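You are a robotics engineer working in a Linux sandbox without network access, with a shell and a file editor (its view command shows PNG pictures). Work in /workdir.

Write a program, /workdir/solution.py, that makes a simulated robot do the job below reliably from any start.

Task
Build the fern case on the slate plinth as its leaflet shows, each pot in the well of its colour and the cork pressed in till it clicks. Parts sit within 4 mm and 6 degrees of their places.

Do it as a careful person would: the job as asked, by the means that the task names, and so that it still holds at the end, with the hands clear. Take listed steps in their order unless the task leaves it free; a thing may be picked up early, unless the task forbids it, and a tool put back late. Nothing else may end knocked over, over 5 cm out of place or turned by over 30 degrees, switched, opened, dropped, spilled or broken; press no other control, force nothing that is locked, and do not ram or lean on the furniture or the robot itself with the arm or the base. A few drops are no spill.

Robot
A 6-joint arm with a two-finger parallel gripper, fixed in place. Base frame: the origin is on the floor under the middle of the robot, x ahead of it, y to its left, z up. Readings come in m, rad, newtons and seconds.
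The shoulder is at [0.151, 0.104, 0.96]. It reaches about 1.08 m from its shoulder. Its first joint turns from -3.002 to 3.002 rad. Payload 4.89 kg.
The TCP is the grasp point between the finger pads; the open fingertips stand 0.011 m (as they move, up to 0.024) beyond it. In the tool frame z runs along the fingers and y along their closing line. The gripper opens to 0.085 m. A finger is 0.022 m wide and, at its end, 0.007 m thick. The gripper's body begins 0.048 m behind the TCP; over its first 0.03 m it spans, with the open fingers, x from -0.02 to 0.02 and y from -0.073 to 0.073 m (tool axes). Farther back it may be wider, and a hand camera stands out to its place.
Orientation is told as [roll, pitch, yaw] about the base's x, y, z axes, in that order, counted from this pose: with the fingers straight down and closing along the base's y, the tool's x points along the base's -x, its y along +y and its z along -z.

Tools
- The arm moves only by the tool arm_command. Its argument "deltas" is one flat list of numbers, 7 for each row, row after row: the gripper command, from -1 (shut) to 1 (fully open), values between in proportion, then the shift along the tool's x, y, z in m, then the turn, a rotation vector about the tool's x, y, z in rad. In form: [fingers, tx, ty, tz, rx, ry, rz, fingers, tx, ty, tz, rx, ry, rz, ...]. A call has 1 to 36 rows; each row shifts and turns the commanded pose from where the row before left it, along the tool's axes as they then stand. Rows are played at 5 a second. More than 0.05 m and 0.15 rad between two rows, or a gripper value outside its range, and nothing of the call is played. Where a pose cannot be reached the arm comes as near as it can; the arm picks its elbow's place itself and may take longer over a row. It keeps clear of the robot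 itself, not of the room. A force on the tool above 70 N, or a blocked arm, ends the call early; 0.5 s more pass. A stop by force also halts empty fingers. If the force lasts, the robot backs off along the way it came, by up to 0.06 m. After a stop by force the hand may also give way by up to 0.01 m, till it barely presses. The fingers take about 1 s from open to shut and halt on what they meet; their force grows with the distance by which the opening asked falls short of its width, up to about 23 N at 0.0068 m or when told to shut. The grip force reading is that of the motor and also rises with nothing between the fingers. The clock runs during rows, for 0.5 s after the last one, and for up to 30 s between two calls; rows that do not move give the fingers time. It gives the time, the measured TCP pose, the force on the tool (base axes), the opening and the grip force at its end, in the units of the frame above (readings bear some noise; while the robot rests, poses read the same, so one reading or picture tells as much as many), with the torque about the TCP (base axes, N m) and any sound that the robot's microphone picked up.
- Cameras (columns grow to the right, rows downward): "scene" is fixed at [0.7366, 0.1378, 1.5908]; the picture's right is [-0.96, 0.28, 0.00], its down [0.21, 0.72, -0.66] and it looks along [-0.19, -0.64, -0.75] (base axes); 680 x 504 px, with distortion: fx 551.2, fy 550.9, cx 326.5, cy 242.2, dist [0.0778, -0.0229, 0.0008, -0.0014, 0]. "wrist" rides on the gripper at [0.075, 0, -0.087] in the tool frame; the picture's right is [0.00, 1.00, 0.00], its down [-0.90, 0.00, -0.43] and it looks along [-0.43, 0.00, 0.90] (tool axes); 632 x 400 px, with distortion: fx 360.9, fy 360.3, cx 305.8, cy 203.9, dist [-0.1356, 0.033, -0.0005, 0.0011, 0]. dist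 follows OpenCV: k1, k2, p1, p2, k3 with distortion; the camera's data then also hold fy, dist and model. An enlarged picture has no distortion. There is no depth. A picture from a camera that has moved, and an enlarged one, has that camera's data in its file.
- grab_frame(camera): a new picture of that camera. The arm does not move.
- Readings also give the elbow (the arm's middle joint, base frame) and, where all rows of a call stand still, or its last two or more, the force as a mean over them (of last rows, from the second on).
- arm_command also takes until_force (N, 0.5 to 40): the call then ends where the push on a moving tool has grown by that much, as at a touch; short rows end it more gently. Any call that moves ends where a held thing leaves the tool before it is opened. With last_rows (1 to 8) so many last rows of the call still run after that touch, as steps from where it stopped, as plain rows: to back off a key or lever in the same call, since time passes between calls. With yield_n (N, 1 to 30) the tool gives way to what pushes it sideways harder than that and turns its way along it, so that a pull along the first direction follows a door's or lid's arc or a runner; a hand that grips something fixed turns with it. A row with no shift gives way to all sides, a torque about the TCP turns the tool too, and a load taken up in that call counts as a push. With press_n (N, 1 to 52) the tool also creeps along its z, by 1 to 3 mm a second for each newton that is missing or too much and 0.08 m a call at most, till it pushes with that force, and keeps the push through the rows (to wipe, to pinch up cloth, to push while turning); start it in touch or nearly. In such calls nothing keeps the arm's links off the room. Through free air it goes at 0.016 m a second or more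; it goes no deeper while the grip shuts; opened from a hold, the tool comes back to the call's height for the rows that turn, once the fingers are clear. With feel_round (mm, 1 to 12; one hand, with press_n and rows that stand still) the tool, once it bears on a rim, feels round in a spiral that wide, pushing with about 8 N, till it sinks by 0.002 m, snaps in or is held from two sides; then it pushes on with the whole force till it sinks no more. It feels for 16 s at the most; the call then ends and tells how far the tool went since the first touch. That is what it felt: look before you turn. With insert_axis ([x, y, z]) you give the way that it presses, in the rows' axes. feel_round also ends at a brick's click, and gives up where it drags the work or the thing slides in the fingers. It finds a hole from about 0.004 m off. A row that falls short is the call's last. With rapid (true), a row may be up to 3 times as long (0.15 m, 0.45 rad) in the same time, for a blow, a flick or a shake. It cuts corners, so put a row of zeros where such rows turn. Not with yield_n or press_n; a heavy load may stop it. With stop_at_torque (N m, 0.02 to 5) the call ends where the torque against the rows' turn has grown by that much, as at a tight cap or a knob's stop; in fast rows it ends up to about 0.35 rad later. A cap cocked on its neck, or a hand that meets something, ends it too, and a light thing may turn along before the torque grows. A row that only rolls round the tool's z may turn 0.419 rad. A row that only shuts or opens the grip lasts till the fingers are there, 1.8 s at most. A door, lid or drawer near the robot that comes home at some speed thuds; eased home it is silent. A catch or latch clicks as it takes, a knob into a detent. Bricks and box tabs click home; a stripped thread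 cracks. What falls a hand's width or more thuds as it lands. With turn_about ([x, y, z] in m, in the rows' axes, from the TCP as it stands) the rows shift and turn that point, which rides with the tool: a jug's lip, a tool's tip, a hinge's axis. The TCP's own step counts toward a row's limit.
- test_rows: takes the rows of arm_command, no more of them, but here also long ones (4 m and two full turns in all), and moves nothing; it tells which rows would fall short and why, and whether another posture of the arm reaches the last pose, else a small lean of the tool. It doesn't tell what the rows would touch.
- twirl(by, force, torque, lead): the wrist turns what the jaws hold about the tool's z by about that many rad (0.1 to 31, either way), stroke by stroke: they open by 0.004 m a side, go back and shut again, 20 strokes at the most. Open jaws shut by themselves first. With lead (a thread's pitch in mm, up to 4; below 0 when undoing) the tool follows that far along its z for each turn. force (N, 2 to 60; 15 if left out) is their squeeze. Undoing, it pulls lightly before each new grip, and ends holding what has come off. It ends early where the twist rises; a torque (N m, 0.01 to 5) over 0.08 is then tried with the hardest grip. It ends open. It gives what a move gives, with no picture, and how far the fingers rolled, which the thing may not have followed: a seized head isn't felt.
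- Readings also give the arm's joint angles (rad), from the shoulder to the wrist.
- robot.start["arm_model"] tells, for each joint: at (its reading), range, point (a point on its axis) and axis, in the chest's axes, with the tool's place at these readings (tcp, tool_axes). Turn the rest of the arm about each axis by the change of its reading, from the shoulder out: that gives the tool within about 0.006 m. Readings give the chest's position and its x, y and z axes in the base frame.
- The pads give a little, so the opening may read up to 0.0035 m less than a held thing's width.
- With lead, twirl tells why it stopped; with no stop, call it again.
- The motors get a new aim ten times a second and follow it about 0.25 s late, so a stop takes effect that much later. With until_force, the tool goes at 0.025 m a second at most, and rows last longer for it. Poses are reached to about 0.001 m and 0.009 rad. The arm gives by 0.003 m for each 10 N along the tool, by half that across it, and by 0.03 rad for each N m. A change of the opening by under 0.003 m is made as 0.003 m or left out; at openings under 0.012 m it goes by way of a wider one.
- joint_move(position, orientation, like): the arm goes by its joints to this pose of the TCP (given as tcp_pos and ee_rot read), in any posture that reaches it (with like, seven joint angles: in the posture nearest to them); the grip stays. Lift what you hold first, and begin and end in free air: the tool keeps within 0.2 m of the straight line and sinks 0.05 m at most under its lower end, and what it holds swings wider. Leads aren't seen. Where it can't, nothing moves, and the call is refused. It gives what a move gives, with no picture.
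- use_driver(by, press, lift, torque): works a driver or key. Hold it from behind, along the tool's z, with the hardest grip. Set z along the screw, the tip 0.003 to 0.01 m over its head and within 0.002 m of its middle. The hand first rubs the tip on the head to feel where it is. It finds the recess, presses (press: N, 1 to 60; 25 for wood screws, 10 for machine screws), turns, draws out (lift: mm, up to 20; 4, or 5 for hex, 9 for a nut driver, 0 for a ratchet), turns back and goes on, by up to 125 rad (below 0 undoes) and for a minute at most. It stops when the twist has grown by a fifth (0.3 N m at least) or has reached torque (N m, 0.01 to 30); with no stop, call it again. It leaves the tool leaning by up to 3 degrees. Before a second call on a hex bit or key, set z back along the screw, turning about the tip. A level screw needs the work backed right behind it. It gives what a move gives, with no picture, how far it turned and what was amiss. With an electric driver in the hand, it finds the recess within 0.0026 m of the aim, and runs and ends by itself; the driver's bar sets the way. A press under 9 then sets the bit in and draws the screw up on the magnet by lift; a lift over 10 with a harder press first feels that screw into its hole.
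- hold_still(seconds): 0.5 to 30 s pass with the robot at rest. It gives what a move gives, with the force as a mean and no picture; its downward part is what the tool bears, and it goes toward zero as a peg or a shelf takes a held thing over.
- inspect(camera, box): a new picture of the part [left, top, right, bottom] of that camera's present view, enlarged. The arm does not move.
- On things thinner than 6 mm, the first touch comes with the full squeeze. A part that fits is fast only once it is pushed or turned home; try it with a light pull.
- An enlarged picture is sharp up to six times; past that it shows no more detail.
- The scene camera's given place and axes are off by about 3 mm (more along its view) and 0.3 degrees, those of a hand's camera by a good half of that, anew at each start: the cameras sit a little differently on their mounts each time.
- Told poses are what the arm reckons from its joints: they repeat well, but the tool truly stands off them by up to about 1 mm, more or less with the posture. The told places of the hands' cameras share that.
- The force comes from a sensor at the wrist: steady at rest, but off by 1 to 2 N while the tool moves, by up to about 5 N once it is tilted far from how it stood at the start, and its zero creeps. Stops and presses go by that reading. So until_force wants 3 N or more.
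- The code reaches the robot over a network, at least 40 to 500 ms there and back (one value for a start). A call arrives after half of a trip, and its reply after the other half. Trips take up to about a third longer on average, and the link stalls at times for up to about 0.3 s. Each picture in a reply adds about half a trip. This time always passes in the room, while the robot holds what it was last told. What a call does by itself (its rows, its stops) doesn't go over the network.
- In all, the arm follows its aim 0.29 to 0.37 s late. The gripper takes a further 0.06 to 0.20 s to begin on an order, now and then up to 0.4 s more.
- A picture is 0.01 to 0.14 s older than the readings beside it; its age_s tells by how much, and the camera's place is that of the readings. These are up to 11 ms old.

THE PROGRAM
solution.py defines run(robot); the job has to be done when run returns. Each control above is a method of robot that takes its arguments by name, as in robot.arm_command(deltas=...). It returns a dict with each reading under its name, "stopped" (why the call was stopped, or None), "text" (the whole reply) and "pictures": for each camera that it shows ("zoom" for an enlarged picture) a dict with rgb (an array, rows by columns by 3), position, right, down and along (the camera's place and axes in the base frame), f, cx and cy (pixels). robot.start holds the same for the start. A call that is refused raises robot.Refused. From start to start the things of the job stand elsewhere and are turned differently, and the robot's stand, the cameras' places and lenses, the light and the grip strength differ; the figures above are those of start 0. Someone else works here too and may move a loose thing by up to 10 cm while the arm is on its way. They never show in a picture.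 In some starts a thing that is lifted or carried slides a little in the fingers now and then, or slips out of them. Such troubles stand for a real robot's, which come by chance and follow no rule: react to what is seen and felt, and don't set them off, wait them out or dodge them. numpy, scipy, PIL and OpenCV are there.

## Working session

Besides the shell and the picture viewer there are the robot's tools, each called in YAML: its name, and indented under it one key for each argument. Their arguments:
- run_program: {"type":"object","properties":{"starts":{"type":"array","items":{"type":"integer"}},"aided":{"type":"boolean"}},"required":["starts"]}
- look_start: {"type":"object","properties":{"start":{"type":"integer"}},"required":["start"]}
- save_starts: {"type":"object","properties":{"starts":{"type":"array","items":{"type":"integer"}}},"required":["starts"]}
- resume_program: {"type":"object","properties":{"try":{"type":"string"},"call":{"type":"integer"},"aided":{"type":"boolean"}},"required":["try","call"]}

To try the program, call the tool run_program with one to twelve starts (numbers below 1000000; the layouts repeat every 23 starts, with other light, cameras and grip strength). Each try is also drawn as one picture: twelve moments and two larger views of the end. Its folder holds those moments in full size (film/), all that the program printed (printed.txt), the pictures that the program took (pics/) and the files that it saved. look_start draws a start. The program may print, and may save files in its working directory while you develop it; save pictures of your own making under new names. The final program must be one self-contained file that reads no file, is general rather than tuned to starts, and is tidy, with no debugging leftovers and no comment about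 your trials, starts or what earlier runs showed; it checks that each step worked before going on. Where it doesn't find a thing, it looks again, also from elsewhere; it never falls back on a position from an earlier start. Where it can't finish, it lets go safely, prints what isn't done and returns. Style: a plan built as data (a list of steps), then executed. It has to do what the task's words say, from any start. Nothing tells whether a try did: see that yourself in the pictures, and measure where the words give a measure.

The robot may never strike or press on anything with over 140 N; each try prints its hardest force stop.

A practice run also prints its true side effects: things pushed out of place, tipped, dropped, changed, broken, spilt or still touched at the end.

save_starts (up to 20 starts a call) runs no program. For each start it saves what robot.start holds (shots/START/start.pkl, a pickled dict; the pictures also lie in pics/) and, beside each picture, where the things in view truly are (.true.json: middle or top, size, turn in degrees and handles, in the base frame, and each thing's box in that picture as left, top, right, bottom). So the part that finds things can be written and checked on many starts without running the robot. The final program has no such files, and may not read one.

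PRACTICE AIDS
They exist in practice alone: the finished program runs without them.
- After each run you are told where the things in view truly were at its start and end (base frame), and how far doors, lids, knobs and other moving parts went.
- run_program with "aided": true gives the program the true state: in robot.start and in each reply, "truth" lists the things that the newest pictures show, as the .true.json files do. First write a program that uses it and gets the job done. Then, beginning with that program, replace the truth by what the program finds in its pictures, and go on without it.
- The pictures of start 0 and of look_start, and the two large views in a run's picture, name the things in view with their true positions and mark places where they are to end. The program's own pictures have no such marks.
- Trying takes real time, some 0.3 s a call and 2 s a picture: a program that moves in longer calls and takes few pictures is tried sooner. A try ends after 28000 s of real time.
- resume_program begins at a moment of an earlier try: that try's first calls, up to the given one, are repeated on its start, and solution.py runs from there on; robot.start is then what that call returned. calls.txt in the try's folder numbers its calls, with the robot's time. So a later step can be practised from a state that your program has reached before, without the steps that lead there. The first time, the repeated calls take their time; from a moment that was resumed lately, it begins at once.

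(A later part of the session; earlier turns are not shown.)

```bash
cd /workdir; cat parts/c_arm.py parts/d_vision.py
```

```text
# --------------------------------------------------------------------------------- arm

FULL_OPENING = 85 * MM
REACH_MARGIN = 8 * MM
ROLL_LIMIT = 2.9
MAX_ROWS = 36


def fingertip(opening):
    """How far the fingertips stand beyond the TCP."""
    return 11 * MM + math.sqrt(0.0571 ** 2 - (0.0375 - (FULL_OPENING - opening) / 2) ** 2) - 0.043


@functools.lru_cache(maxsize=None)
def finger_solids(millimetres):
    """The pads, then the rest of the fingers, in the tool's frame at an opening."""
    inner, tip = millimetres / 2, fingertip(millimetres * MM) / MM
    outlines = [
        [(11, inner, tip), (11, inner + 7, tip), (11, inner + 14, tip - 8), (11, inner + 14, tip - 38),
         (11, inner, tip - 38)],
        [(13, inner + 14, tip - 20), (19.5, inner + 32, tip - 40), (19.5, inner + 32, tip - 55),
         (19.5, inner + 2, tip - 55), (19.5, inner + 2, tip - 38)],
        [(19.5, inner + 32, tip - 50), (19.5, inner + 2, tip - 50), (19.5, 0, -72), (19.5, 0, -100),
         (19.5, 68, -100), (19.5, 68, -75)]]
    return [Solid([(x * front, y * side, z) for x, y, z in outline for front in (-1, 1)])
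            for outline in outlines for side in (-1, 1)]


HAND_BODY = [drum(46, -300, 44, -70), block((-64, -30), 22, (-145, -80)), block((35, 98), 18, (-125, -76))]
WRIST_LINK, SIDE_LINK, FOREARM = drum(46, -60, 46, 100), drum(48, -190, 48, 55), drum(48, -40, 62, 392)


class Linkage:
    """What the arm reaches in its present posture, from the robot's own arm model."""

    def __init__(self, start):
        model = start["arm_model"]
        point = np.array(model["point"]) + start["chest position"]
        side = np.array(model["axis"][1])
        tcp = np.array(model["tcp"]) + start["chest position"]
        along = np.array(model["tool_axes"][2])

        def in_plane(vector):
            return np.linalg.norm(vector - (vector @ side) * side)

        self.base = point[0]
        self.upper_arm, self.forearm = in_plane(point[3] - point[1]), in_plane(point[4] - point[3])
        self.hand = (tcp - point[5]) @ along
        centre = tcp - self.hand * along
        self.offset = (centre - self.base) @ side
        self.wrist = in_plane(centre - point[4])

    def bearing(self, point):
        """The angle of the first joint that brings the wrist's centre over a point."""
        x, y = point[:2] - self.base[:2]
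        return math.atan2(y, x) - math.asin(min(1.0, self.offset / math.hypot(x, y)))

    def joints(self, tool):
        """The wrist's centre, its two axes, and the way from the shoulder to the forearm's end."""
        centre = tool[:3, 3] - self.hand * tool[:3, 2]
        bearing = self.bearing(centre)
        side = np.array([-math.sin(bearing), math.cos(bearing), 0.0])
        outward = unit(np.cross(tool[:3, 2], side))
        return centre, side, outward, centre - self.wrist * outward - self.offset * side - self.base

    def slack(self, tool):
        """How much reach is left at a pose of the tool."""
        return self.upper_arm + self.forearm - np.linalg.norm(self.joints(tool)[3])

    def roll(self, tool):
        """The angle of the last joint."""
        outward = self.joints(tool)[2]
        return math.atan2(tool[:3, 0] @ np.cross(outward, tool[:3, 2]), -tool[:3, 0] @ outward)

    def bodies(self, tool):
        """The hand's body and the arm as far as the elbow, as solids with their poses."""
        centre, side, outward, stretch = self.joints(tool)
        length = np.linalg.norm(stretch)
        cosine = (length ** 2 + self.forearm ** 2 - self.upper_arm ** 2) / (2 * length * self.forearm)
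        back = twist(turn=side * math.acos(min(1.0, cosine)))[:3, :3] @ -stretch
        return [*((solid, tool) for solid in HAND_BODY),
                (WRIST_LINK, pointing(centre, -outward)),
                (SIDE_LINK, pointing(centre - self.wrist * outward, side)),
                (FOREARM, pointing(self.base + stretch, back))]

    def within_reach(self, tool, pivot, margin=REACH_MARGIN):
        """The pose leant towards the robot about a point, just as far as the reach asks."""
        if self.slack(tool) >= margin:
            return tool
        axis = np.cross(unit((pivot - self.base) * [1, 1, 0]), UP)
        low, high = 0.0, 1.0
        for _ in range(12):
            lean = (low + high) / 2
            if self.slack(turned(tool, lean * axis, pivot)) >= margin:
                high = lean
            else:
                low = lean
        return turned(tool, high * axis, pivot)

    def swing(self, a, b, carried, shares):
        """Poses between two that keep a carried frame as level as it is at their ends.

        They roll the way round that the last joint allows.
        """
        def parts(tool):
            frame = tool @ carried
            heading = self.bearing(tool[:3, 3] - self.hand * tool[:3, 2]) - self.roll(tool)
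            yaw = yaw_of(frame)
            facing = yaw + yaw_of(inverse(carried) @ FINGERS_DOWN)
            yaw += heading + wrap(facing - heading) - facing
            return np.r_[frame[:3, 3], turn_of(frame @ pose(yaw=-yaw)), yaw]

        mixes = [(1 - share) * parts(a) + share * parts(b) for share in shares]
        return [twist(mix[:3], mix[3:6]) @ pose(yaw=mix[6]) @ inverse(carried) for mix in mixes]


class Arm:
    """Moves the tool and keeps its latest readings, and the aim that the next rows start from."""

    def __init__(self, robot):
        self.robot = robot
        self.linkage = Linkage(robot.start)
        self.command = 1.0
        self.read(robot.start)
        self.aim, self.sightings = self.tool, 0

    def read(self, reply):
        self.reply = reply
        self.tool = twist(reply["tcp_pos"], Rotation.from_euler("xyz", reply["ee_rot"]).as_rotvec())
        self.tool = self.tool @ FINGERS_DOWN
        self.opening = reply["grip_width"]

    def locate(self, tool):
        """Takes in the tool's exact pose, which scatters about the aim with the joints' friction."""
        self.sightings += 1
        self.tool, self.aim = tool, between(self.aim, tool, 1 / min(self.sightings, 3))

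    def play(self, rows, **options):
        """Plays rows of shift and turn; tells why they were stopped, if they were."""
        for first in range(0, len(rows), MAX_ROWS):
            deltas = [float(value) for row in rows[first:first + MAX_ROWS]
                      for value in (self.command, *row)]
            self.read(self.robot.arm_command(deltas=deltas, **options))
            if self.reply["stopped"]:
                return self.reply["stopped"]
        return None

    def follow(self, poses, step=40 * MM, pause=1, **options):
        """Takes the tool through the poses in rows of a given length, then pauses for some rows."""
        rows, last = [], self.aim
        for target in poses:
            distance, angle = gap(last, target)
            count = max(1, math.ceil(max(distance / step, angle / 0.14) - 0.01))
            origin = last
            for index in range(1, count + 1):
                ahead = between(origin, target, index / count)
                delta = inverse(last) @ ahead
                rows.append(np.r_[delta[:3, 3], turn_of(delta)])
                last = ahead
        stopped = self.play(rows + [np.zeros(6)] * pause, **options)
        if stopped or gap(last, self.aim)[0] > 40 * MM:
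            self.sightings = 0
        self.aim = self.tool if stopped else last
        return stopped

    def run_up(self, target, pivot):
        """A way to a nearby pose that takes up the joints' friction the same way each time."""
        axes = pose(yaw=self.linkage.bearing(target[:3, 3]))
        start = shifted(turned(target, apply(axes, (0.03, 0, -0.03)), pivot), apply(axes, (0, 2.5 * MM, 9 * MM)))
        return [between(start, target, share) for share in (0, 0.1, 0.5, 0.85, 1)]

    def fingers(self, opening):
        self.command = float(np.clip(2 * opening / FULL_OPENING - 1, -1, 1))
        self.play([np.zeros(6)])


# ------------------------------------------------------------------ pictures and edge fits

EDGE_CONTRAST = 14.0
MOUNT_SPREAD = np.array([1.7 * MM] * 3 + [0.18 * DEG] * 3)


class View:
    """A picture, the camera's pose, and the parts of the robot that stood before it."""

    def __init__(self, picture, place, hiders=()):
        self.image = picture["rgb"].astype(np.float32)
        self.size = np.array(self.image.shape[1::-1])
        self.focal = np.array([picture["f"], picture.get("fy", picture["f"])])
        self.centre = np.array([picture["cx"], picture["cy"]])
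        self.distortion = picture.get("dist", np.zeros(5))
        self.place, self.hiders = place, list(hiders)
        self.slopes = {}

    @property
    def eye(self):
        return self.place[:3, 3]

    def pixels(self, local):
        """Where points of the camera's frame fall in the picture."""
        x, y = np.clip(local[..., :2] / np.maximum(local[..., 2:], MM), -1.5, 1.5).T
        k1, k2, p1, p2, k3 = self.distortion
        r2 = x * x + y * y
        gain = 1 + r2 * (k1 + r2 * (k2 + r2 * k3))
        bent = [x * gain + 2 * p1 * x * y + p2 * (r2 + 2 * x * x), y * gain + p1 * (r2 + 2 * y * y) + 2 * p2 * x * y]
        return np.transpose(bent) * self.focal + self.centre

    def project(self, points):
        return self.pixels(apply(inverse(self.place), points))

    def sees(self, points, hiders=(), margin=1.5 * MM):
        """Which points lie in the picture with nothing before them."""
        pixels = self.project(points)
        seen = np.all((pixels > 4) & (pixels < self.size - 5), axis=1)
        for solid, place in (*self.hiders, *hiders):
            back = inverse(place)
            seen[seen] = ~solid.hides(apply(back, points[seen]), apply(back, self.eye), margin)
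        return seen

    def slope(self, blur):
        """The colour gradient, squared as a complex number; a step's size is its contrast."""
        if blur not in self.slopes:
            smooth = cv2.GaussianBlur(self.image, (0, 0), blur) * (1.25 * math.hypot(blur, 0.8))
            across, down = (cv2.Sobel(smooth, cv2.CV_32F, *order, ksize=1) for order in ((1, 0), (0, 1)))
            self.slopes[blur] = np.dstack([(across ** 2 - down ** 2).sum(axis=2), 2 * (across * down).sum(axis=2)])
        return self.slopes[blur]


def sample(image, pixels):
    """The image's values at a table of pixel positions."""
    return cv2.remap(image, pixels.astype(np.float32), None, cv2.INTER_LINEAR, borderMode=cv2.BORDER_CONSTANT)


class Trace:
    """The edges of a shape that one view can see, to be matched with those in its picture."""

    def __init__(self, view, shape, place, hiders=()):
        edges = shape.edges(apply(inverse(place), view.eye))
        edges = edges[view.sees(apply(place, edges[:, :3]), hiders)]
        local = inverse(view.place) @ place
        self.view, self.scale = view, view.focal[0] / max(apply(local, shape.middle)[2], 0.05)
        ahead = view.pixels(apply(local, edges[:, :3] + MM * edges[:, 3:])) - view.pixels(apply(local, edges[:, :3]))
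        length = np.linalg.norm(ahead, axis=1)
        long_enough = length > 0.12 * MM * self.scale
        self.points = edges[long_enough, :3]
        self.along = ahead[long_enough] / length[long_enough, None]
        self.normal = self.along[:, ::-1] * [-1, 1]
        x, y = self.normal.T
        self.doubled = np.c_[x * x - y * y, 2 * x * y].astype(np.float32)

    def pixels(self, local):
        return self.view.pixels(apply(local, self.points))

    def agreement(self, pixels, width):
        """For each table row of positions, how many samples lie on an edge that runs their way."""
        slope = sample(self.view.slope(float(np.clip(round(width * self.scale), 1, 4))), pixels)
        size = np.hypot(slope[..., 0], slope[..., 1])
        along = slope[..., 0] * self.doubled[:, 0] + slope[..., 1] * self.doubled[:, 1]
        return (np.maximum(along, 0) ** 2 / (size + 1e-3) / (size + EDGE_CONTRAST ** 2)).sum(axis=1)

    def match(self, pixels, reach):
        """The offset of the picture's likeliest edge along each sample's normal, and its weight."""
        reach = max(reach * self.scale, 1.2)
        offsets = np.arange(-round(4 * reach), round(4 * reach) + 1) * 0.5
        across = pixels[:, None] + offsets[:, None] * self.normal[:, None]
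        slope = sum(sample(self.view.slope(1.0), across + step * self.along[:, None]) for step in (-2, 0, 2)) / 3
        strength = np.sqrt(np.maximum(np.einsum("nok,nk->no", slope, self.doubled), 0))
        before, here, after = strength[:, :-2], strength[:, 1:-1], strength[:, 2:]
        worth = here * (here >= before) * (here > after) * np.exp(-0.5 * (offsets[1:-1] / reach) ** 2)
        best = np.arange(len(pixels)), worth.argmax(axis=1)
        bend = np.minimum(before[best] - 2 * here[best] + after[best], -1e-6)
        offset = offsets[1:-1][best[1]] + np.clip(0.25 * (before[best] - after[best]) / bend, -0.25, 0.25)
        return offset, (worth[best] > 0) * here[best] ** 2 / (here[best] ** 2 + EDGE_CONTRAST ** 2)


class Alignment:
    """Seeks the unknowns that lay traces on the edges in their pictures.

    placings(unknowns) gives each trace's pose in its camera's frame; spread tells how far from
    zero each unknown is likely to be.
    """

    def __init__(self, traces, placings, spread):
        self.traces, self.placings, self.spread = traces, placings, np.array(spread, float)
        self.free = np.flatnonzero(self.spread)
        self.unknowns = np.zeros(len(spread))
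        self.used = [index for index, trace in enumerate(traces) if len(trace.points)]
        self.count = sum(len(trace.points) for trace in traces)

    def pixels(self, unknowns):
        placings = self.placings(unknowns)
        return [self.traces[index].pixels(placings[index]) for index in self.used]

    def linearised(self):
        """Each trace with its pixels, and how they move when a free unknown grows by its spread."""
        pixels = self.pixels(self.unknowns)
        moved = [self.pixels(self.unknowns + 0.01 * step) for step in np.diag(self.spread)[self.free]]
        return [(self.traces[index], pixels[k], np.array([(step[k] - pixels[k]) / 0.01 for step in moved]))
                for k, index in enumerate(self.used)]

    def search(self):
        """Tries many values at random, then fewer and fewer around the best."""
        chance = np.random.default_rng(0)
        terms = self.linearised()
        best = np.zeros((1, len(self.free)))
        for scatter, count, width in ((1.0, 3000, 0.7 * MM), (0.25, 50, 0.5 * MM), (0.08, 25, 0.3 * MM)):
            trials = best + scatter * chance.normal(size=(count, *best.shape))
            trials = np.vstack([best, trials.reshape(-1, len(self.free))])
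            score = sum(trace.agreement(pixels + np.tensordot(trials, slopes, 1), width)
                        for trace, pixels, slopes in terms) / self.count
            best = trials[np.argsort(0.004 * (trials ** 2).sum(axis=1) - score)[:30]]
        self.unknowns[self.free] += best[0] * self.spread[self.free]

    def refine(self, reaches=(0.8 * MM, 0.5 * MM, 0.3 * MM, 0.3 * MM)):
        """Robust least squares on the distances to the matched edges."""
        for reach in reaches:
            rows, offsets, weights, limits = [], [], [], []
            for trace, pixels, slopes in self.linearised():
                offset, weight = trace.match(pixels, reach)
                rows.append(np.einsum("knc,nc->nk", slopes, trace.normal))
                offsets.append(offset)
                weights.append(weight / (1 + (0.2 * MM * trace.scale) ** 2))
                limits.append(np.full(len(offset), max(0.5 * reach * trace.scale, 0.6)))
            rows, offsets, weights, limits = (np.concatenate(part) for part in (rows, offsets, weights, limits))
            now, step = self.unknowns[self.free] / self.spread[self.free], np.zeros(len(self.free))
            for _ in range(4):
                weighted = rows.T * (weights / (1 + ((offsets - rows @ step) / limits) ** 2))
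                step = np.linalg.solve(weighted @ rows + np.eye(len(step)), weighted @ offsets - now)
            self.unknowns[self.free] += step * self.spread[self.free]

    def support(self):
        """The share of the samples that lie on an edge."""
        pixels = self.pixels(self.unknowns)
        return sum(self.traces[index].agreement(pixels[k][None], 0.3 * MM)[0]
                   for k, index in enumerate(self.used)) / self.count


@dataclass
class Fit:
    motion: np.ndarray
    support: float
    count: int


def fit(items, views, spread, pivot, hiders=()):
    """The motion of a rigid group of shapes, each with its pose, that suits the pictures best.

    spread holds the likely shifts and turns along the axes of the pose pivot.
    """
    pairs = [(view, shape, place) for view in views for shape, place in items]
    before = np.array([inverse(view.place) @ pivot for view, _, _ in pairs])
    after = np.array([inverse(pivot) @ place for _, _, place in pairs])
    unknowns, motion = np.zeros(6), np.eye(4)
    for rough in (True, False):
        traces = []
        for view, shape, place in pairs:
            others = bodies_of((other, motion @ there) for other, there in items if there is not place)
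            traces.append(Trace(view, shape, motion @ place, [*hiders, *others]))
        alignment = Alignment(traces, lambda values: before @ twist(values[:3], values[3:]) @ after, spread)
        if alignment.count < 12:
            return Fit(np.eye(4), 0.0, alignment.count)
        alignment.unknowns = unknowns
        if rough:
            alignment.search()
        alignment.refine()
        motion = pivot @ twist(unknowns[:3], unknowns[3:]) @ inverse(pivot)
    return Fit(motion, alignment.support(), alignment.count)


def bodies_of(items):
    return [(solid, place) for shape, place in items for solid in shape.solids]


def place_of(picture):
    return frame_of(picture["position"], [picture["right"], picture["down"], picture["along"]])


class Cameras:
    """Takes pictures, and keeps what has been learnt about the cameras' true poses."""

    def __init__(self, arm):
        self.arm, self.lenses = arm, arm.robot.start["pictures"]
        tool = frame_of(arm.tool[:3, 3], arm.robot.start["arm_model"]["tool_axes"])
        self.mount = self.told_mount = inverse(tool) @ place_of(self.lenses["wrist"])
        self.scene = place_of(self.lenses["scene"])

    def view(self, camera, picture):
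        tool = self.arm.tool
        fingers = [(solid, tool) for solid in finger_solids(round(self.arm.opening / MM))]
        if camera == "wrist":
            return View(picture, tool @ self.mount, fingers)
        return View(picture, self.scene, fingers + self.arm.linkage.bodies(tool))

    def box(self, camera, points):
        """The part of a camera's picture around some points, or None if they lie outside it."""
        lens = self.view(camera, self.lenses[camera])
        pixels = lens.project(points)
        low, high = np.maximum(pixels.min(axis=0) - 10, 0), np.minimum(pixels.max(axis=0) + 10, lens.size)
        if np.any(high - low < 15):
            return None
        half = lens.size / 2 * max(((high - low) / lens.size).max(), 0.2)
        middle = np.clip((low + high) / 2, half, lens.size - half)
        return [int(value) for value in (*(middle - half), *(middle + half))]

    def look(self, camera, points=None):
        """A new view, enlarged around the points if some are given."""
        box = None if points is None else self.box(camera, points)
        if box is None:
            picture = self.arm.robot.grab_frame(camera=camera)["pictures"][camera]
        else:
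            picture = self.arm.robot.inspect(camera=camera, box=box)["pictures"]["zoom"]
        if camera == "wrist":
            self.arm.locate(place_of(picture) @ inverse(self.told_mount))
        return self.view(camera, picture)

    def calibrate_wrist(self, views, plinth, hiders=()):
        """Corrects the wrist camera's mount from views of the plinth; gives the plinth's pose."""
        tools = [view.place @ inverse(self.mount) for view in views]
        for view in views[:1], views:
            plinth = fit([(PLINTH, plinth)], view, (3 * MM, 3 * MM, 2 * MM, 0, 0, 0.03), plinth, hiders).motion @ plinth
        guesses = [fit([(PLINTH, plinth)], [view], (2 * MM,) * 3 + (0.004,) * 3, plinth, hiders).motion @ plinth
                   for view in views]

        def placings(values):
            mount = self.mount @ twist(values[:3], values[3:6])
            return [inverse(tool @ mount) @ plinth @ pose(*values[6:]) for tool in tools]

        def mismatch(values):
            marks = square(80, PLINTH_TOP) * MM
            return np.r_[values[:6] / MOUNT_SPREAD * 0.15, np.ravel([
                view.pixels(apply(local, marks)) - view.project(apply(guess, marks))
                for view, guess, local in zip(views, guesses, placings(values))])]

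        values = least_squares(mismatch, np.zeros(10), x_scale=MM, loss="soft_l1", f_scale=0.5).x
        plinth, self.mount = plinth @ pose(*values[6:]), self.mount @ twist(values[:3], values[3:6])
        return plinth
```

```bash
cd /workdir; cat parts/e_detect.py parts/f_plan.py
```

```text
# ------------------------------------------------------------- finding things by colour

class Colour:
    """Log brightness, redness and blueness as against the pine table top, and their scatter."""

    def __init__(self, mean, scatter):
        self.mean, self.scatter = np.float32(mean), np.float32(scatter)

    def likeness(self, tints):
        return np.exp(-0.5 * (((tints - self.mean) / self.scatter) ** 2).sum(axis=-1))

    def chance(self, tints):
        own = self.likeness(tints)
        return own / (own + 0.03 + (0 if self is PINE else PINE.likeness(tints)))


PINE = Colour((-0.05, 0, -0.01), (0.22, 0.035, 0.045))
SLATE = Colour((-0.1, -0.19, 0.3), (0.2, 0.03, 0.04))
OAK = Colour((-0.85, 0.11, -0.02), (0.35, 0.05, 0.08))
COPPER = Colour((-0.55, 0.3, -0.1), (0.35, 0.09, 0.15))
CORK_BROWN = Colour((-0.25, 0, 0.12), (0.25, 0.04, 0.035))
GREEN = Colour((-0.85, -0.4, -0.3), (0.45, 0.12, 0.3))
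SOIL = Colour((-1.4, -0.12, 0.2), (0.35, 0.08, 0.12))
TERRACOTTA = Colour((-0.65, 0.34, -0.05), (0.3, 0.06, 0.08))
WHITE = Colour((0.05, -0.14, 0.22), (0.22, 0.05, 0.06))
BLUE = Colour((-0.65, -0.38, 0.62), (0.3, 0.13, 0.13))


def tints_of(view):
    red, green, blue = np.moveaxis(np.log(cv2.GaussianBlur(view.image, (0, 0), 0.7) + 8), 2, 0)
    tints = np.dstack([green, red - green, blue - green])
    wood = np.all((tints > (4.4, 0.05, -0.65)) & (tints < (6, 0.35, -0.2)), axis=2)
    return tints - np.median(tints[wood] if wood.any() else tints.reshape(-1, 3), axis=0)


def open_sight(view):
    """A mask of the picture, 0 where the robot is in the way."""
    mask = np.ones(view.size[::-1], np.float32)
    for solid, place in view.hiders:
        cv2.fillConvexPoly(mask, cv2.convexHull(view.project(apply(place, solid.corners)).astype(np.int32)), 0)
    return cv2.erode(mask, np.ones((7, 7)))


class Chart:
    """A square grid over the table, on which the colours of several views are laid at any height."""

    def __init__(self, views, centre, reach, cell=3 * MM):
        self.views, self.cell, self.count = views, cell, round(2 * reach / cell / 8) * 8
        self.corner = np.asarray(centre[:2]) - cell * (self.count - 1) / 2
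        self.tints, self.masks = [tints_of(view) for view in views], [open_sight(view) for view in views]
        self.chances = functools.cache(lambda colour: [colour.chance(tints) for tints in self.tints])
        self.layer = functools.cache(self.layer)

    def pixels(self, z):
        """For each view, where the cells at a height fall in its picture."""
        x, y = np.meshgrid(*(self.corner[:, None] + self.cell * np.arange(1.5, self.count, 4)))
        points = np.c_[x.ravel(), y.ravel(), np.full(x.size, z)]
        return [cv2.resize(view.project(points).reshape(*x.shape, 2).astype(np.float32), None, fx=4, fy=4)
                for view in self.views]

    def lay(self, images, z):
        """The images laid on the grid at a height, and how well each of them sees each cell."""
        pixels = self.pixels(z)
        return (np.array([sample(image, where) for image, where in zip(stack, pixels)])
                for stack in (images, self.masks))

    def layer(self, colour, z):
        chances, seen = self.lay(self.chances(colour), z)
        return ((chances * seen).sum(axis=0) + 0.04) / (seen.sum(axis=0) + 0.3)

    def table_height(self, low, high):
        """The height at which the wood's grain lines up in all views."""
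        grain = [(tints[..., 0] - cv2.GaussianBlur(tints[..., 0], (0, 0), 10)).clip(-0.1, 0.1) * chance
                 for tints, chance in zip(self.tints, self.chances(PINE))]
        grain = [cv2.GaussianBlur(image, (0, 0), 1.5) for image in grain]

        def agreement(z):
            values = np.multiply(*self.lay(grain, z))
            return (values.sum(axis=0) ** 2).sum() / (values ** 2).sum()

        return max(np.arange(low, high, 3 * MM), key=agreement)

    def table_top(self, z):
        """The corners of the table top, and for each edge that faces away a wall's normal and offset."""
        pine, seen = self.layer(PINE, z) > 0.5, sum(self.lay(self.masks, z)).max(axis=0) > 1
        mask = cv2.morphologyEx(pine.astype(np.uint8), cv2.MORPH_OPEN, np.ones((3, 3)))
        patches = cv2.findContours(mask, cv2.RETR_EXTERNAL, cv2.CHAIN_APPROX_SIMPLE)[0]
        wood = np.vstack([patch for patch in patches if cv2.contourArea(patch) > (0.06 / self.cell) ** 2])
        outline = cv2.approxPolyDP(cv2.convexHull(wood), 8 * MM / self.cell, True)[:, 0].astype(float)
        walls = []
        for a, b in zip(outline, np.roll(outline, -1, axis=0)):
            normal = unit((b - a)[::-1] * [1, -1])
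            inside, outside = (np.linspace(a, b, 40)[None] + normal * side / self.cell for side in (-0.02, 0.03))
            offset = normal @ (self.corner + self.cell * (a + b) / 2)
            if (offset > 0.2 and np.linalg.norm(b - a) * self.cell > 0.15
                    and min(sample(pine * 1.0, inside).mean(), sample(seen * 1.0, outside).mean()) > 0.5):
                walls.append((np.r_[normal, 0], offset + 15 * MM))
        return self.corner + self.cell * outline, walls

    def share(self, colour, points):
        """For each cell, how well some points, shifted to that cell, bear a colour."""
        total = np.zeros((self.count, self.count), np.float32)
        for (x, y), z in zip(np.round(points[:, :2] / self.cell).astype(int), points[:, 2]):
            source, target = zip(*[(slice(max(n, 0), self.count + min(n, 0)), slice(max(-n, 0), self.count - max(n, 0)))
                                   for n in (y, x)])
            total[target] += self.layer(colour, round(z / 0.006) * 0.006)[source]
        return total / len(points)

    def candidates(self, shape, marks, rest, period, count):
        """The likeliest poses of a thing that lies in a rest at any spot and yaw, with their scores.

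        marks gives points of the thing for each of its colours; the first colour ends at its outline.
        """
        halo = apply(rest, shape.halo)
        radius = np.linalg.norm(halo[:, :2], axis=1).max()
        yaws = np.linspace(0, period, max(1, round(period * radius / (2.5 * self.cell))), endpoint=False)
        scores = []
        for yaw in yaws:
            shares = [self.share(colour, apply(pose(yaw=yaw) @ rest, points * MM)) for colour, points in marks]
            around = self.share(marks[0][0], apply(pose(yaw=yaw), halo))
            scores.append(np.maximum(shares[0] - around, 0) * np.prod(np.sqrt(shares[1:]), axis=0))
        best, which = np.max(scores, axis=0), np.argmax(scores, axis=0)
        rows, columns = np.nonzero((best >= cv2.dilate(best, np.ones((9, 9)))) & (best > 0.02))
        peaks = sorted(zip(best[rows, columns], columns, rows), reverse=True)[:count]
        return [(score, pose(*(self.corner + self.cell * np.array([x, y])), 0, yaws[which[y, x]]) @ rest)
                for score, x, y in peaks]


# ------------------------------------------------------------------- parts and the plan

@dataclass(eq=False)
class Kind:
    """A sort of part and the way to handle it; measures are millimetres."""
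    name: str
    shape: Shape
    width: float                 # between the pads
    floor: float                 # the lowest height on the part that the pads may reach
    bite: float                  # from the fingertips to the middle of the hold
    turns: int                   # how many evenly spaced ways the fingers can close on it
    entry: float                 # how far it travels inside its seat
    tolerance: tuple             # how well it has to be lined up along its x and y
    offsets: tuple = (0,)        # of the hold from the part's axis, along the closing line
    play: tuple = (0.5 * MM, 0.5 * MM, 0.3 * MM, 0.003, 0.003, 0.005)
    stand: Shape = None          # the piece of a holder or rack that it waits in


FERN = Kind("fern pot", POT, 37, 27, 9, 24, WELL_DEPTH, (1.0, 1.0))
NERVE_PLANT = Kind("nerve plant pot", POT, 37, 27, 9, 24, WELL_DEPTH, (1.0, 1.0))
MOSS = Kind("moss pot", POT, 37, 27, 9, 24, WELL_DEPTH, (1.0, 1.0))
CORNER_POST = Kind("corner post", POST, 18, POST_TOP - 30, 15, 4, TENON, (0.5, 0.5), stand=POST_STAND,
                   play=(0.1 * MM, 0.1 * MM, 0.1 * MM, 0.006, 0.006, 0.01))
CLEAR_PANE = Kind("pane", PANE, 3, PANE_TOP - 32, 16, 2, POST_BODY, (1.0, 0.35), stand=PANE_STAND)
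OAK_FRAME = Kind("oak frame", FRAME, 23.2, 2.5, 7, 4, PIN, (1.0, 1.0), offsets=(-59.4, 59.4))
GLAZED_ROOF = Kind("roof", ROOF, 34, ROOF_TOP - 15, 8, 24, SPIGOT, (1.0, 1.0))
VENT_CORK = Kind("cork", CORK, 26, SHANK + 2.5, 7, 24, SHANK, (0.7, 0.7))


@dataclass(eq=False)
class Step:
    """One part to put in its seat, a pose in the plinth's frame; the plinth's front faces -y."""
    label: str
    kind: Kind
    seat: np.ndarray
    guides: tuple = ()           # the steps whose parts take this one
    clicks: bool = False


def seat(x, y, z, quarters=0):
    return pose(x * MM, y * MM, (PLINTH_TOP + z) * MM, quarters * QUARTER)


def make_plan(wells):
    """The leaflet's steps in their order; wells gives each pot's well."""
    eaves = POST_BODY + FRAME_THICKNESS - SPIGOT
    posts = "front left post", "front right post", "back right post", "back left post"
    return [
        Step("fern pot", FERN, seat(*wells[FERN], -WELL_DEPTH)),
        Step("nerve plant pot", NERVE_PLANT, seat(*wells[NERVE_PLANT], -WELL_DEPTH)),
        Step("moss pot", MOSS, seat(*wells[MOSS], -WELL_DEPTH)),
        Step("front left post", CORNER_POST, seat(-60, -60, -TENON, 0)),
        Step("front right post", CORNER_POST, seat(60, -60, -TENON, 1)),
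        Step("back right post", CORNER_POST, seat(60, 60, -TENON, 2)),
        Step("back left post", CORNER_POST, seat(-60, 60, -TENON, 3)),
        Step("back pane", CLEAR_PANE, seat(0, 60, 0, 0), ("back left post", "back right post")),
        Step("left pane", CLEAR_PANE, seat(-60, 0, 0, 1), ("front left post", "back left post")),
        Step("front pane", CLEAR_PANE, seat(0, -60, 0, 0), ("front left post", "front right post")),
        Step("right pane", CLEAR_PANE, seat(60, 0, 0, 1), ("front right post", "back right post")),
        Step("oak frame", OAK_FRAME, seat(0, 0, POST_BODY), posts),
        Step("roof", GLAZED_ROOF, seat(0, 0, eaves), ("oak frame",)),
        Step("cork", VENT_CORK, seat(0, 0, eaves + ROOF_TOP - SHANK), ("roof",), clicks=True),
    ]


# ------------------------------------------------------------- the room and the grips in it

FINGER_GAP = 6 * MM
LEAST_CLEARANCE, AMPLE_CLEARANCE = 1.5 * MM, 12 * MM
LEANS = [lean * DEG for lean in sorted(range(-45, 46, 5), key=abs)]


@dataclass(eq=False)
class Thing:
    shape: Shape
    place: np.ndarray
    kind: Kind = None
    step: Step = None
    seat: np.ndarray = None

    @property
    def cloud(self):
        return apply(self.place, self.shape.cloud)

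    @property
    def middle(self):
        return apply(self.place, self.shape.middle)


class Room:
    """What is known to stand on the table, and the walls behind its edges."""

    def __init__(self, table):
        self.table = table
        self.things, self.walls = [], []
        self.plinth = None

    def waiting(self, kind=None):
        return [thing for thing in self.things if thing.kind and not thing.step and kind in (None, thing.kind)]

    def case(self):
        return [self.plinth, *(thing for thing in self.things if thing.step)]

    def guides(self, step):
        return [thing for thing in self.things if thing.step and thing.step.label in step.guides]

    def mouth(self, step):
        """The plinth's pose as the tops of a step's guides have it, for they stand with some play."""
        place, guides = self.plinth.place, self.guides(step)
        if not guides:
            return place
        tops = [thing.shape.cloud[thing.shape.cloud[:, 2] > thing.shape.high[2] - 13 * MM] for thing in guides]
        ideal = np.vstack([apply(place @ thing.seat, top) for thing, top in zip(guides, tops)])
        real = np.vstack([apply(thing.place, top) for thing, top in zip(guides, tops)])
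        a, b = ((points - points.mean(axis=0)) @ [1, 1j, 0] for points in (ideal, real))
        shift = (real - ideal).mean(axis=0) * [1, 1, 0]
        return shifted(turned(place, np.angle(np.vdot(a, b)) * UP, ideal.mean(axis=0)), shift)

    def others(self, *left_out):
        return [thing for thing in self.things if thing not in left_out]

    def hiders(self, *left_out):
        return bodies_of((thing.shape, thing.place) for thing in self.others(*left_out))

    def highest(self, *left_out):
        return max(thing.cloud[:, 2].max() for thing in self.others(*left_out) if thing.shape is not LEAFLET)

    def clearance(self, bodies, cloud):
        """How near some solids come to a cloud of points, the table and the walls."""
        least = AMPLE_CLEARANCE
        for solid, place in bodies:
            corners = apply(place, solid.corners)
            near = np.all((cloud > corners.min(axis=0) - least) & (cloud < corners.max(axis=0) + least), axis=1)
            least = min(solid.distance(apply(inverse(place), cloud[near])).min(initial=least),
                        *(offset - (corners @ normal).max() for normal, offset in self.walls), least)
            if min(least, corners[:, 2].min() - self.table) < LEAST_CLEARANCE:
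                return 0.0
        return least


@dataclass(frozen=True)
class Grip:
    """A way to hold a part. The hand leans about its closing line, so the pads stay upright."""
    kind: Kind
    azimuth: float
    offset: float
    lean: float

    @property
    def hold(self):
        """The upright frame in the middle of the hold, in the part's frame."""
        height = self.kind.floor + 11 * abs(math.sin(self.lean)) + self.kind.bite * math.cos(self.lean)
        return pose(yaw=self.azimuth) @ pose(0, self.offset * MM, height * MM)

    @property
    def tool(self):
        back = self.kind.bite * MM - fingertip(self.kind.width * MM)
        return self.hold @ twist(turn=(0, self.lean, 0)) @ FINGERS_DOWN @ pose(z=back)

    @property
    def opening(self):
        return self.kind.width * MM + 2 * FINGER_GAP


@dataclass
class Move:
    """A part's way from where it stands to a goal; cost tells how awkward that is."""
    thing: Thing
    grip: Grip
    goal: np.ndarray
    cost: float


class Planner:
    """Chooses grips that the arm can reach, clear of all other things, at both ends of a move."""

    def __init__(self, room, linkage):
        self.room, self.linkage = room, linkage

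    def awkwardness(self, tool, opening, rise, cloud):
        """The cost of a pose that the tool has to leave by rising; infinite where it can't be had."""
        linkage = self.linkage
        slack, roll = linkage.slack(raised(tool, rise)), abs(linkage.roll(tool))
        if linkage.slack(tool) < REACH_MARGIN or slack < -15 * MM or roll > ROLL_LIMIT:
            return math.inf
        clearance = AMPLE_CLEARANCE
        for height in (0, 60 * MM, 120 * MM):
            there = raised(tool, height)
            there = linkage.within_reach(there, there[:3, 3])
            fingers = [(solid, there) for solid in finger_solids(round(opening / MM))]
            clearance = min(clearance, self.room.clearance(fingers + linkage.bodies(there), cloud))
            if clearance < LEAST_CLEARANCE:
                return math.inf
        strain = max(0.0, 1 - (slack - REACH_MARGIN) / (30 * MM))
        return 0.1 * roll ** 2 + 4 * (1 - clearance / AMPLE_CLEARANCE) ** 2 + 2 * strain ** 2

    def move(self, thing, goal, entry, scenery=None):
        """The best move of a thing to a goal or to a pose just like it; None if there is none."""
        kind, period, best = thing.kind, thing.shape.period, None
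        cloud = np.vstack([other.cloud for other in scenery or self.room.others(thing)])
        azimuths = np.arange(kind.turns) * 2 * math.pi / kind.turns
        for lean, offset in itertools.product(LEANS, kind.offsets):
            base = abs(lean) / (12 * DEG)
            if best and base >= best.cost:
                break
            grips = [Grip(kind, azimuth, offset, lean) for azimuth in azimuths]
            if not self.fits_in_hand(grips[0]):
                continue
            picks = [self.awkwardness(thing.place @ grip.tool, grip.opening, 25 * MM, cloud) for grip in grips]
            if min(picks) == math.inf:
                continue
            puts = [self.awkwardness(goal @ grip.tool, grip.opening, entry + 10 * MM, cloud) for grip in grips]
            for (grip, pick), (like, put) in itertools.product(zip(grips, picks), zip(grips, puts)):
                turn, cost = like.azimuth - grip.azimuth, base + pick + put
                if (not period or abs(wrap(turn, period)) < 1e-6) and cost < (best.cost if best else math.inf):
                    best = Move(thing, grip, goal @ pose(yaw=turn), cost)
        return best

    @staticmethod
    def fits_in_hand(grip):
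        points = apply(inverse(grip.tool), grip.kind.shape.cloud)
        return all(solid.distance(points).min() > 4 * MM for solid in HAND_BODY)
```

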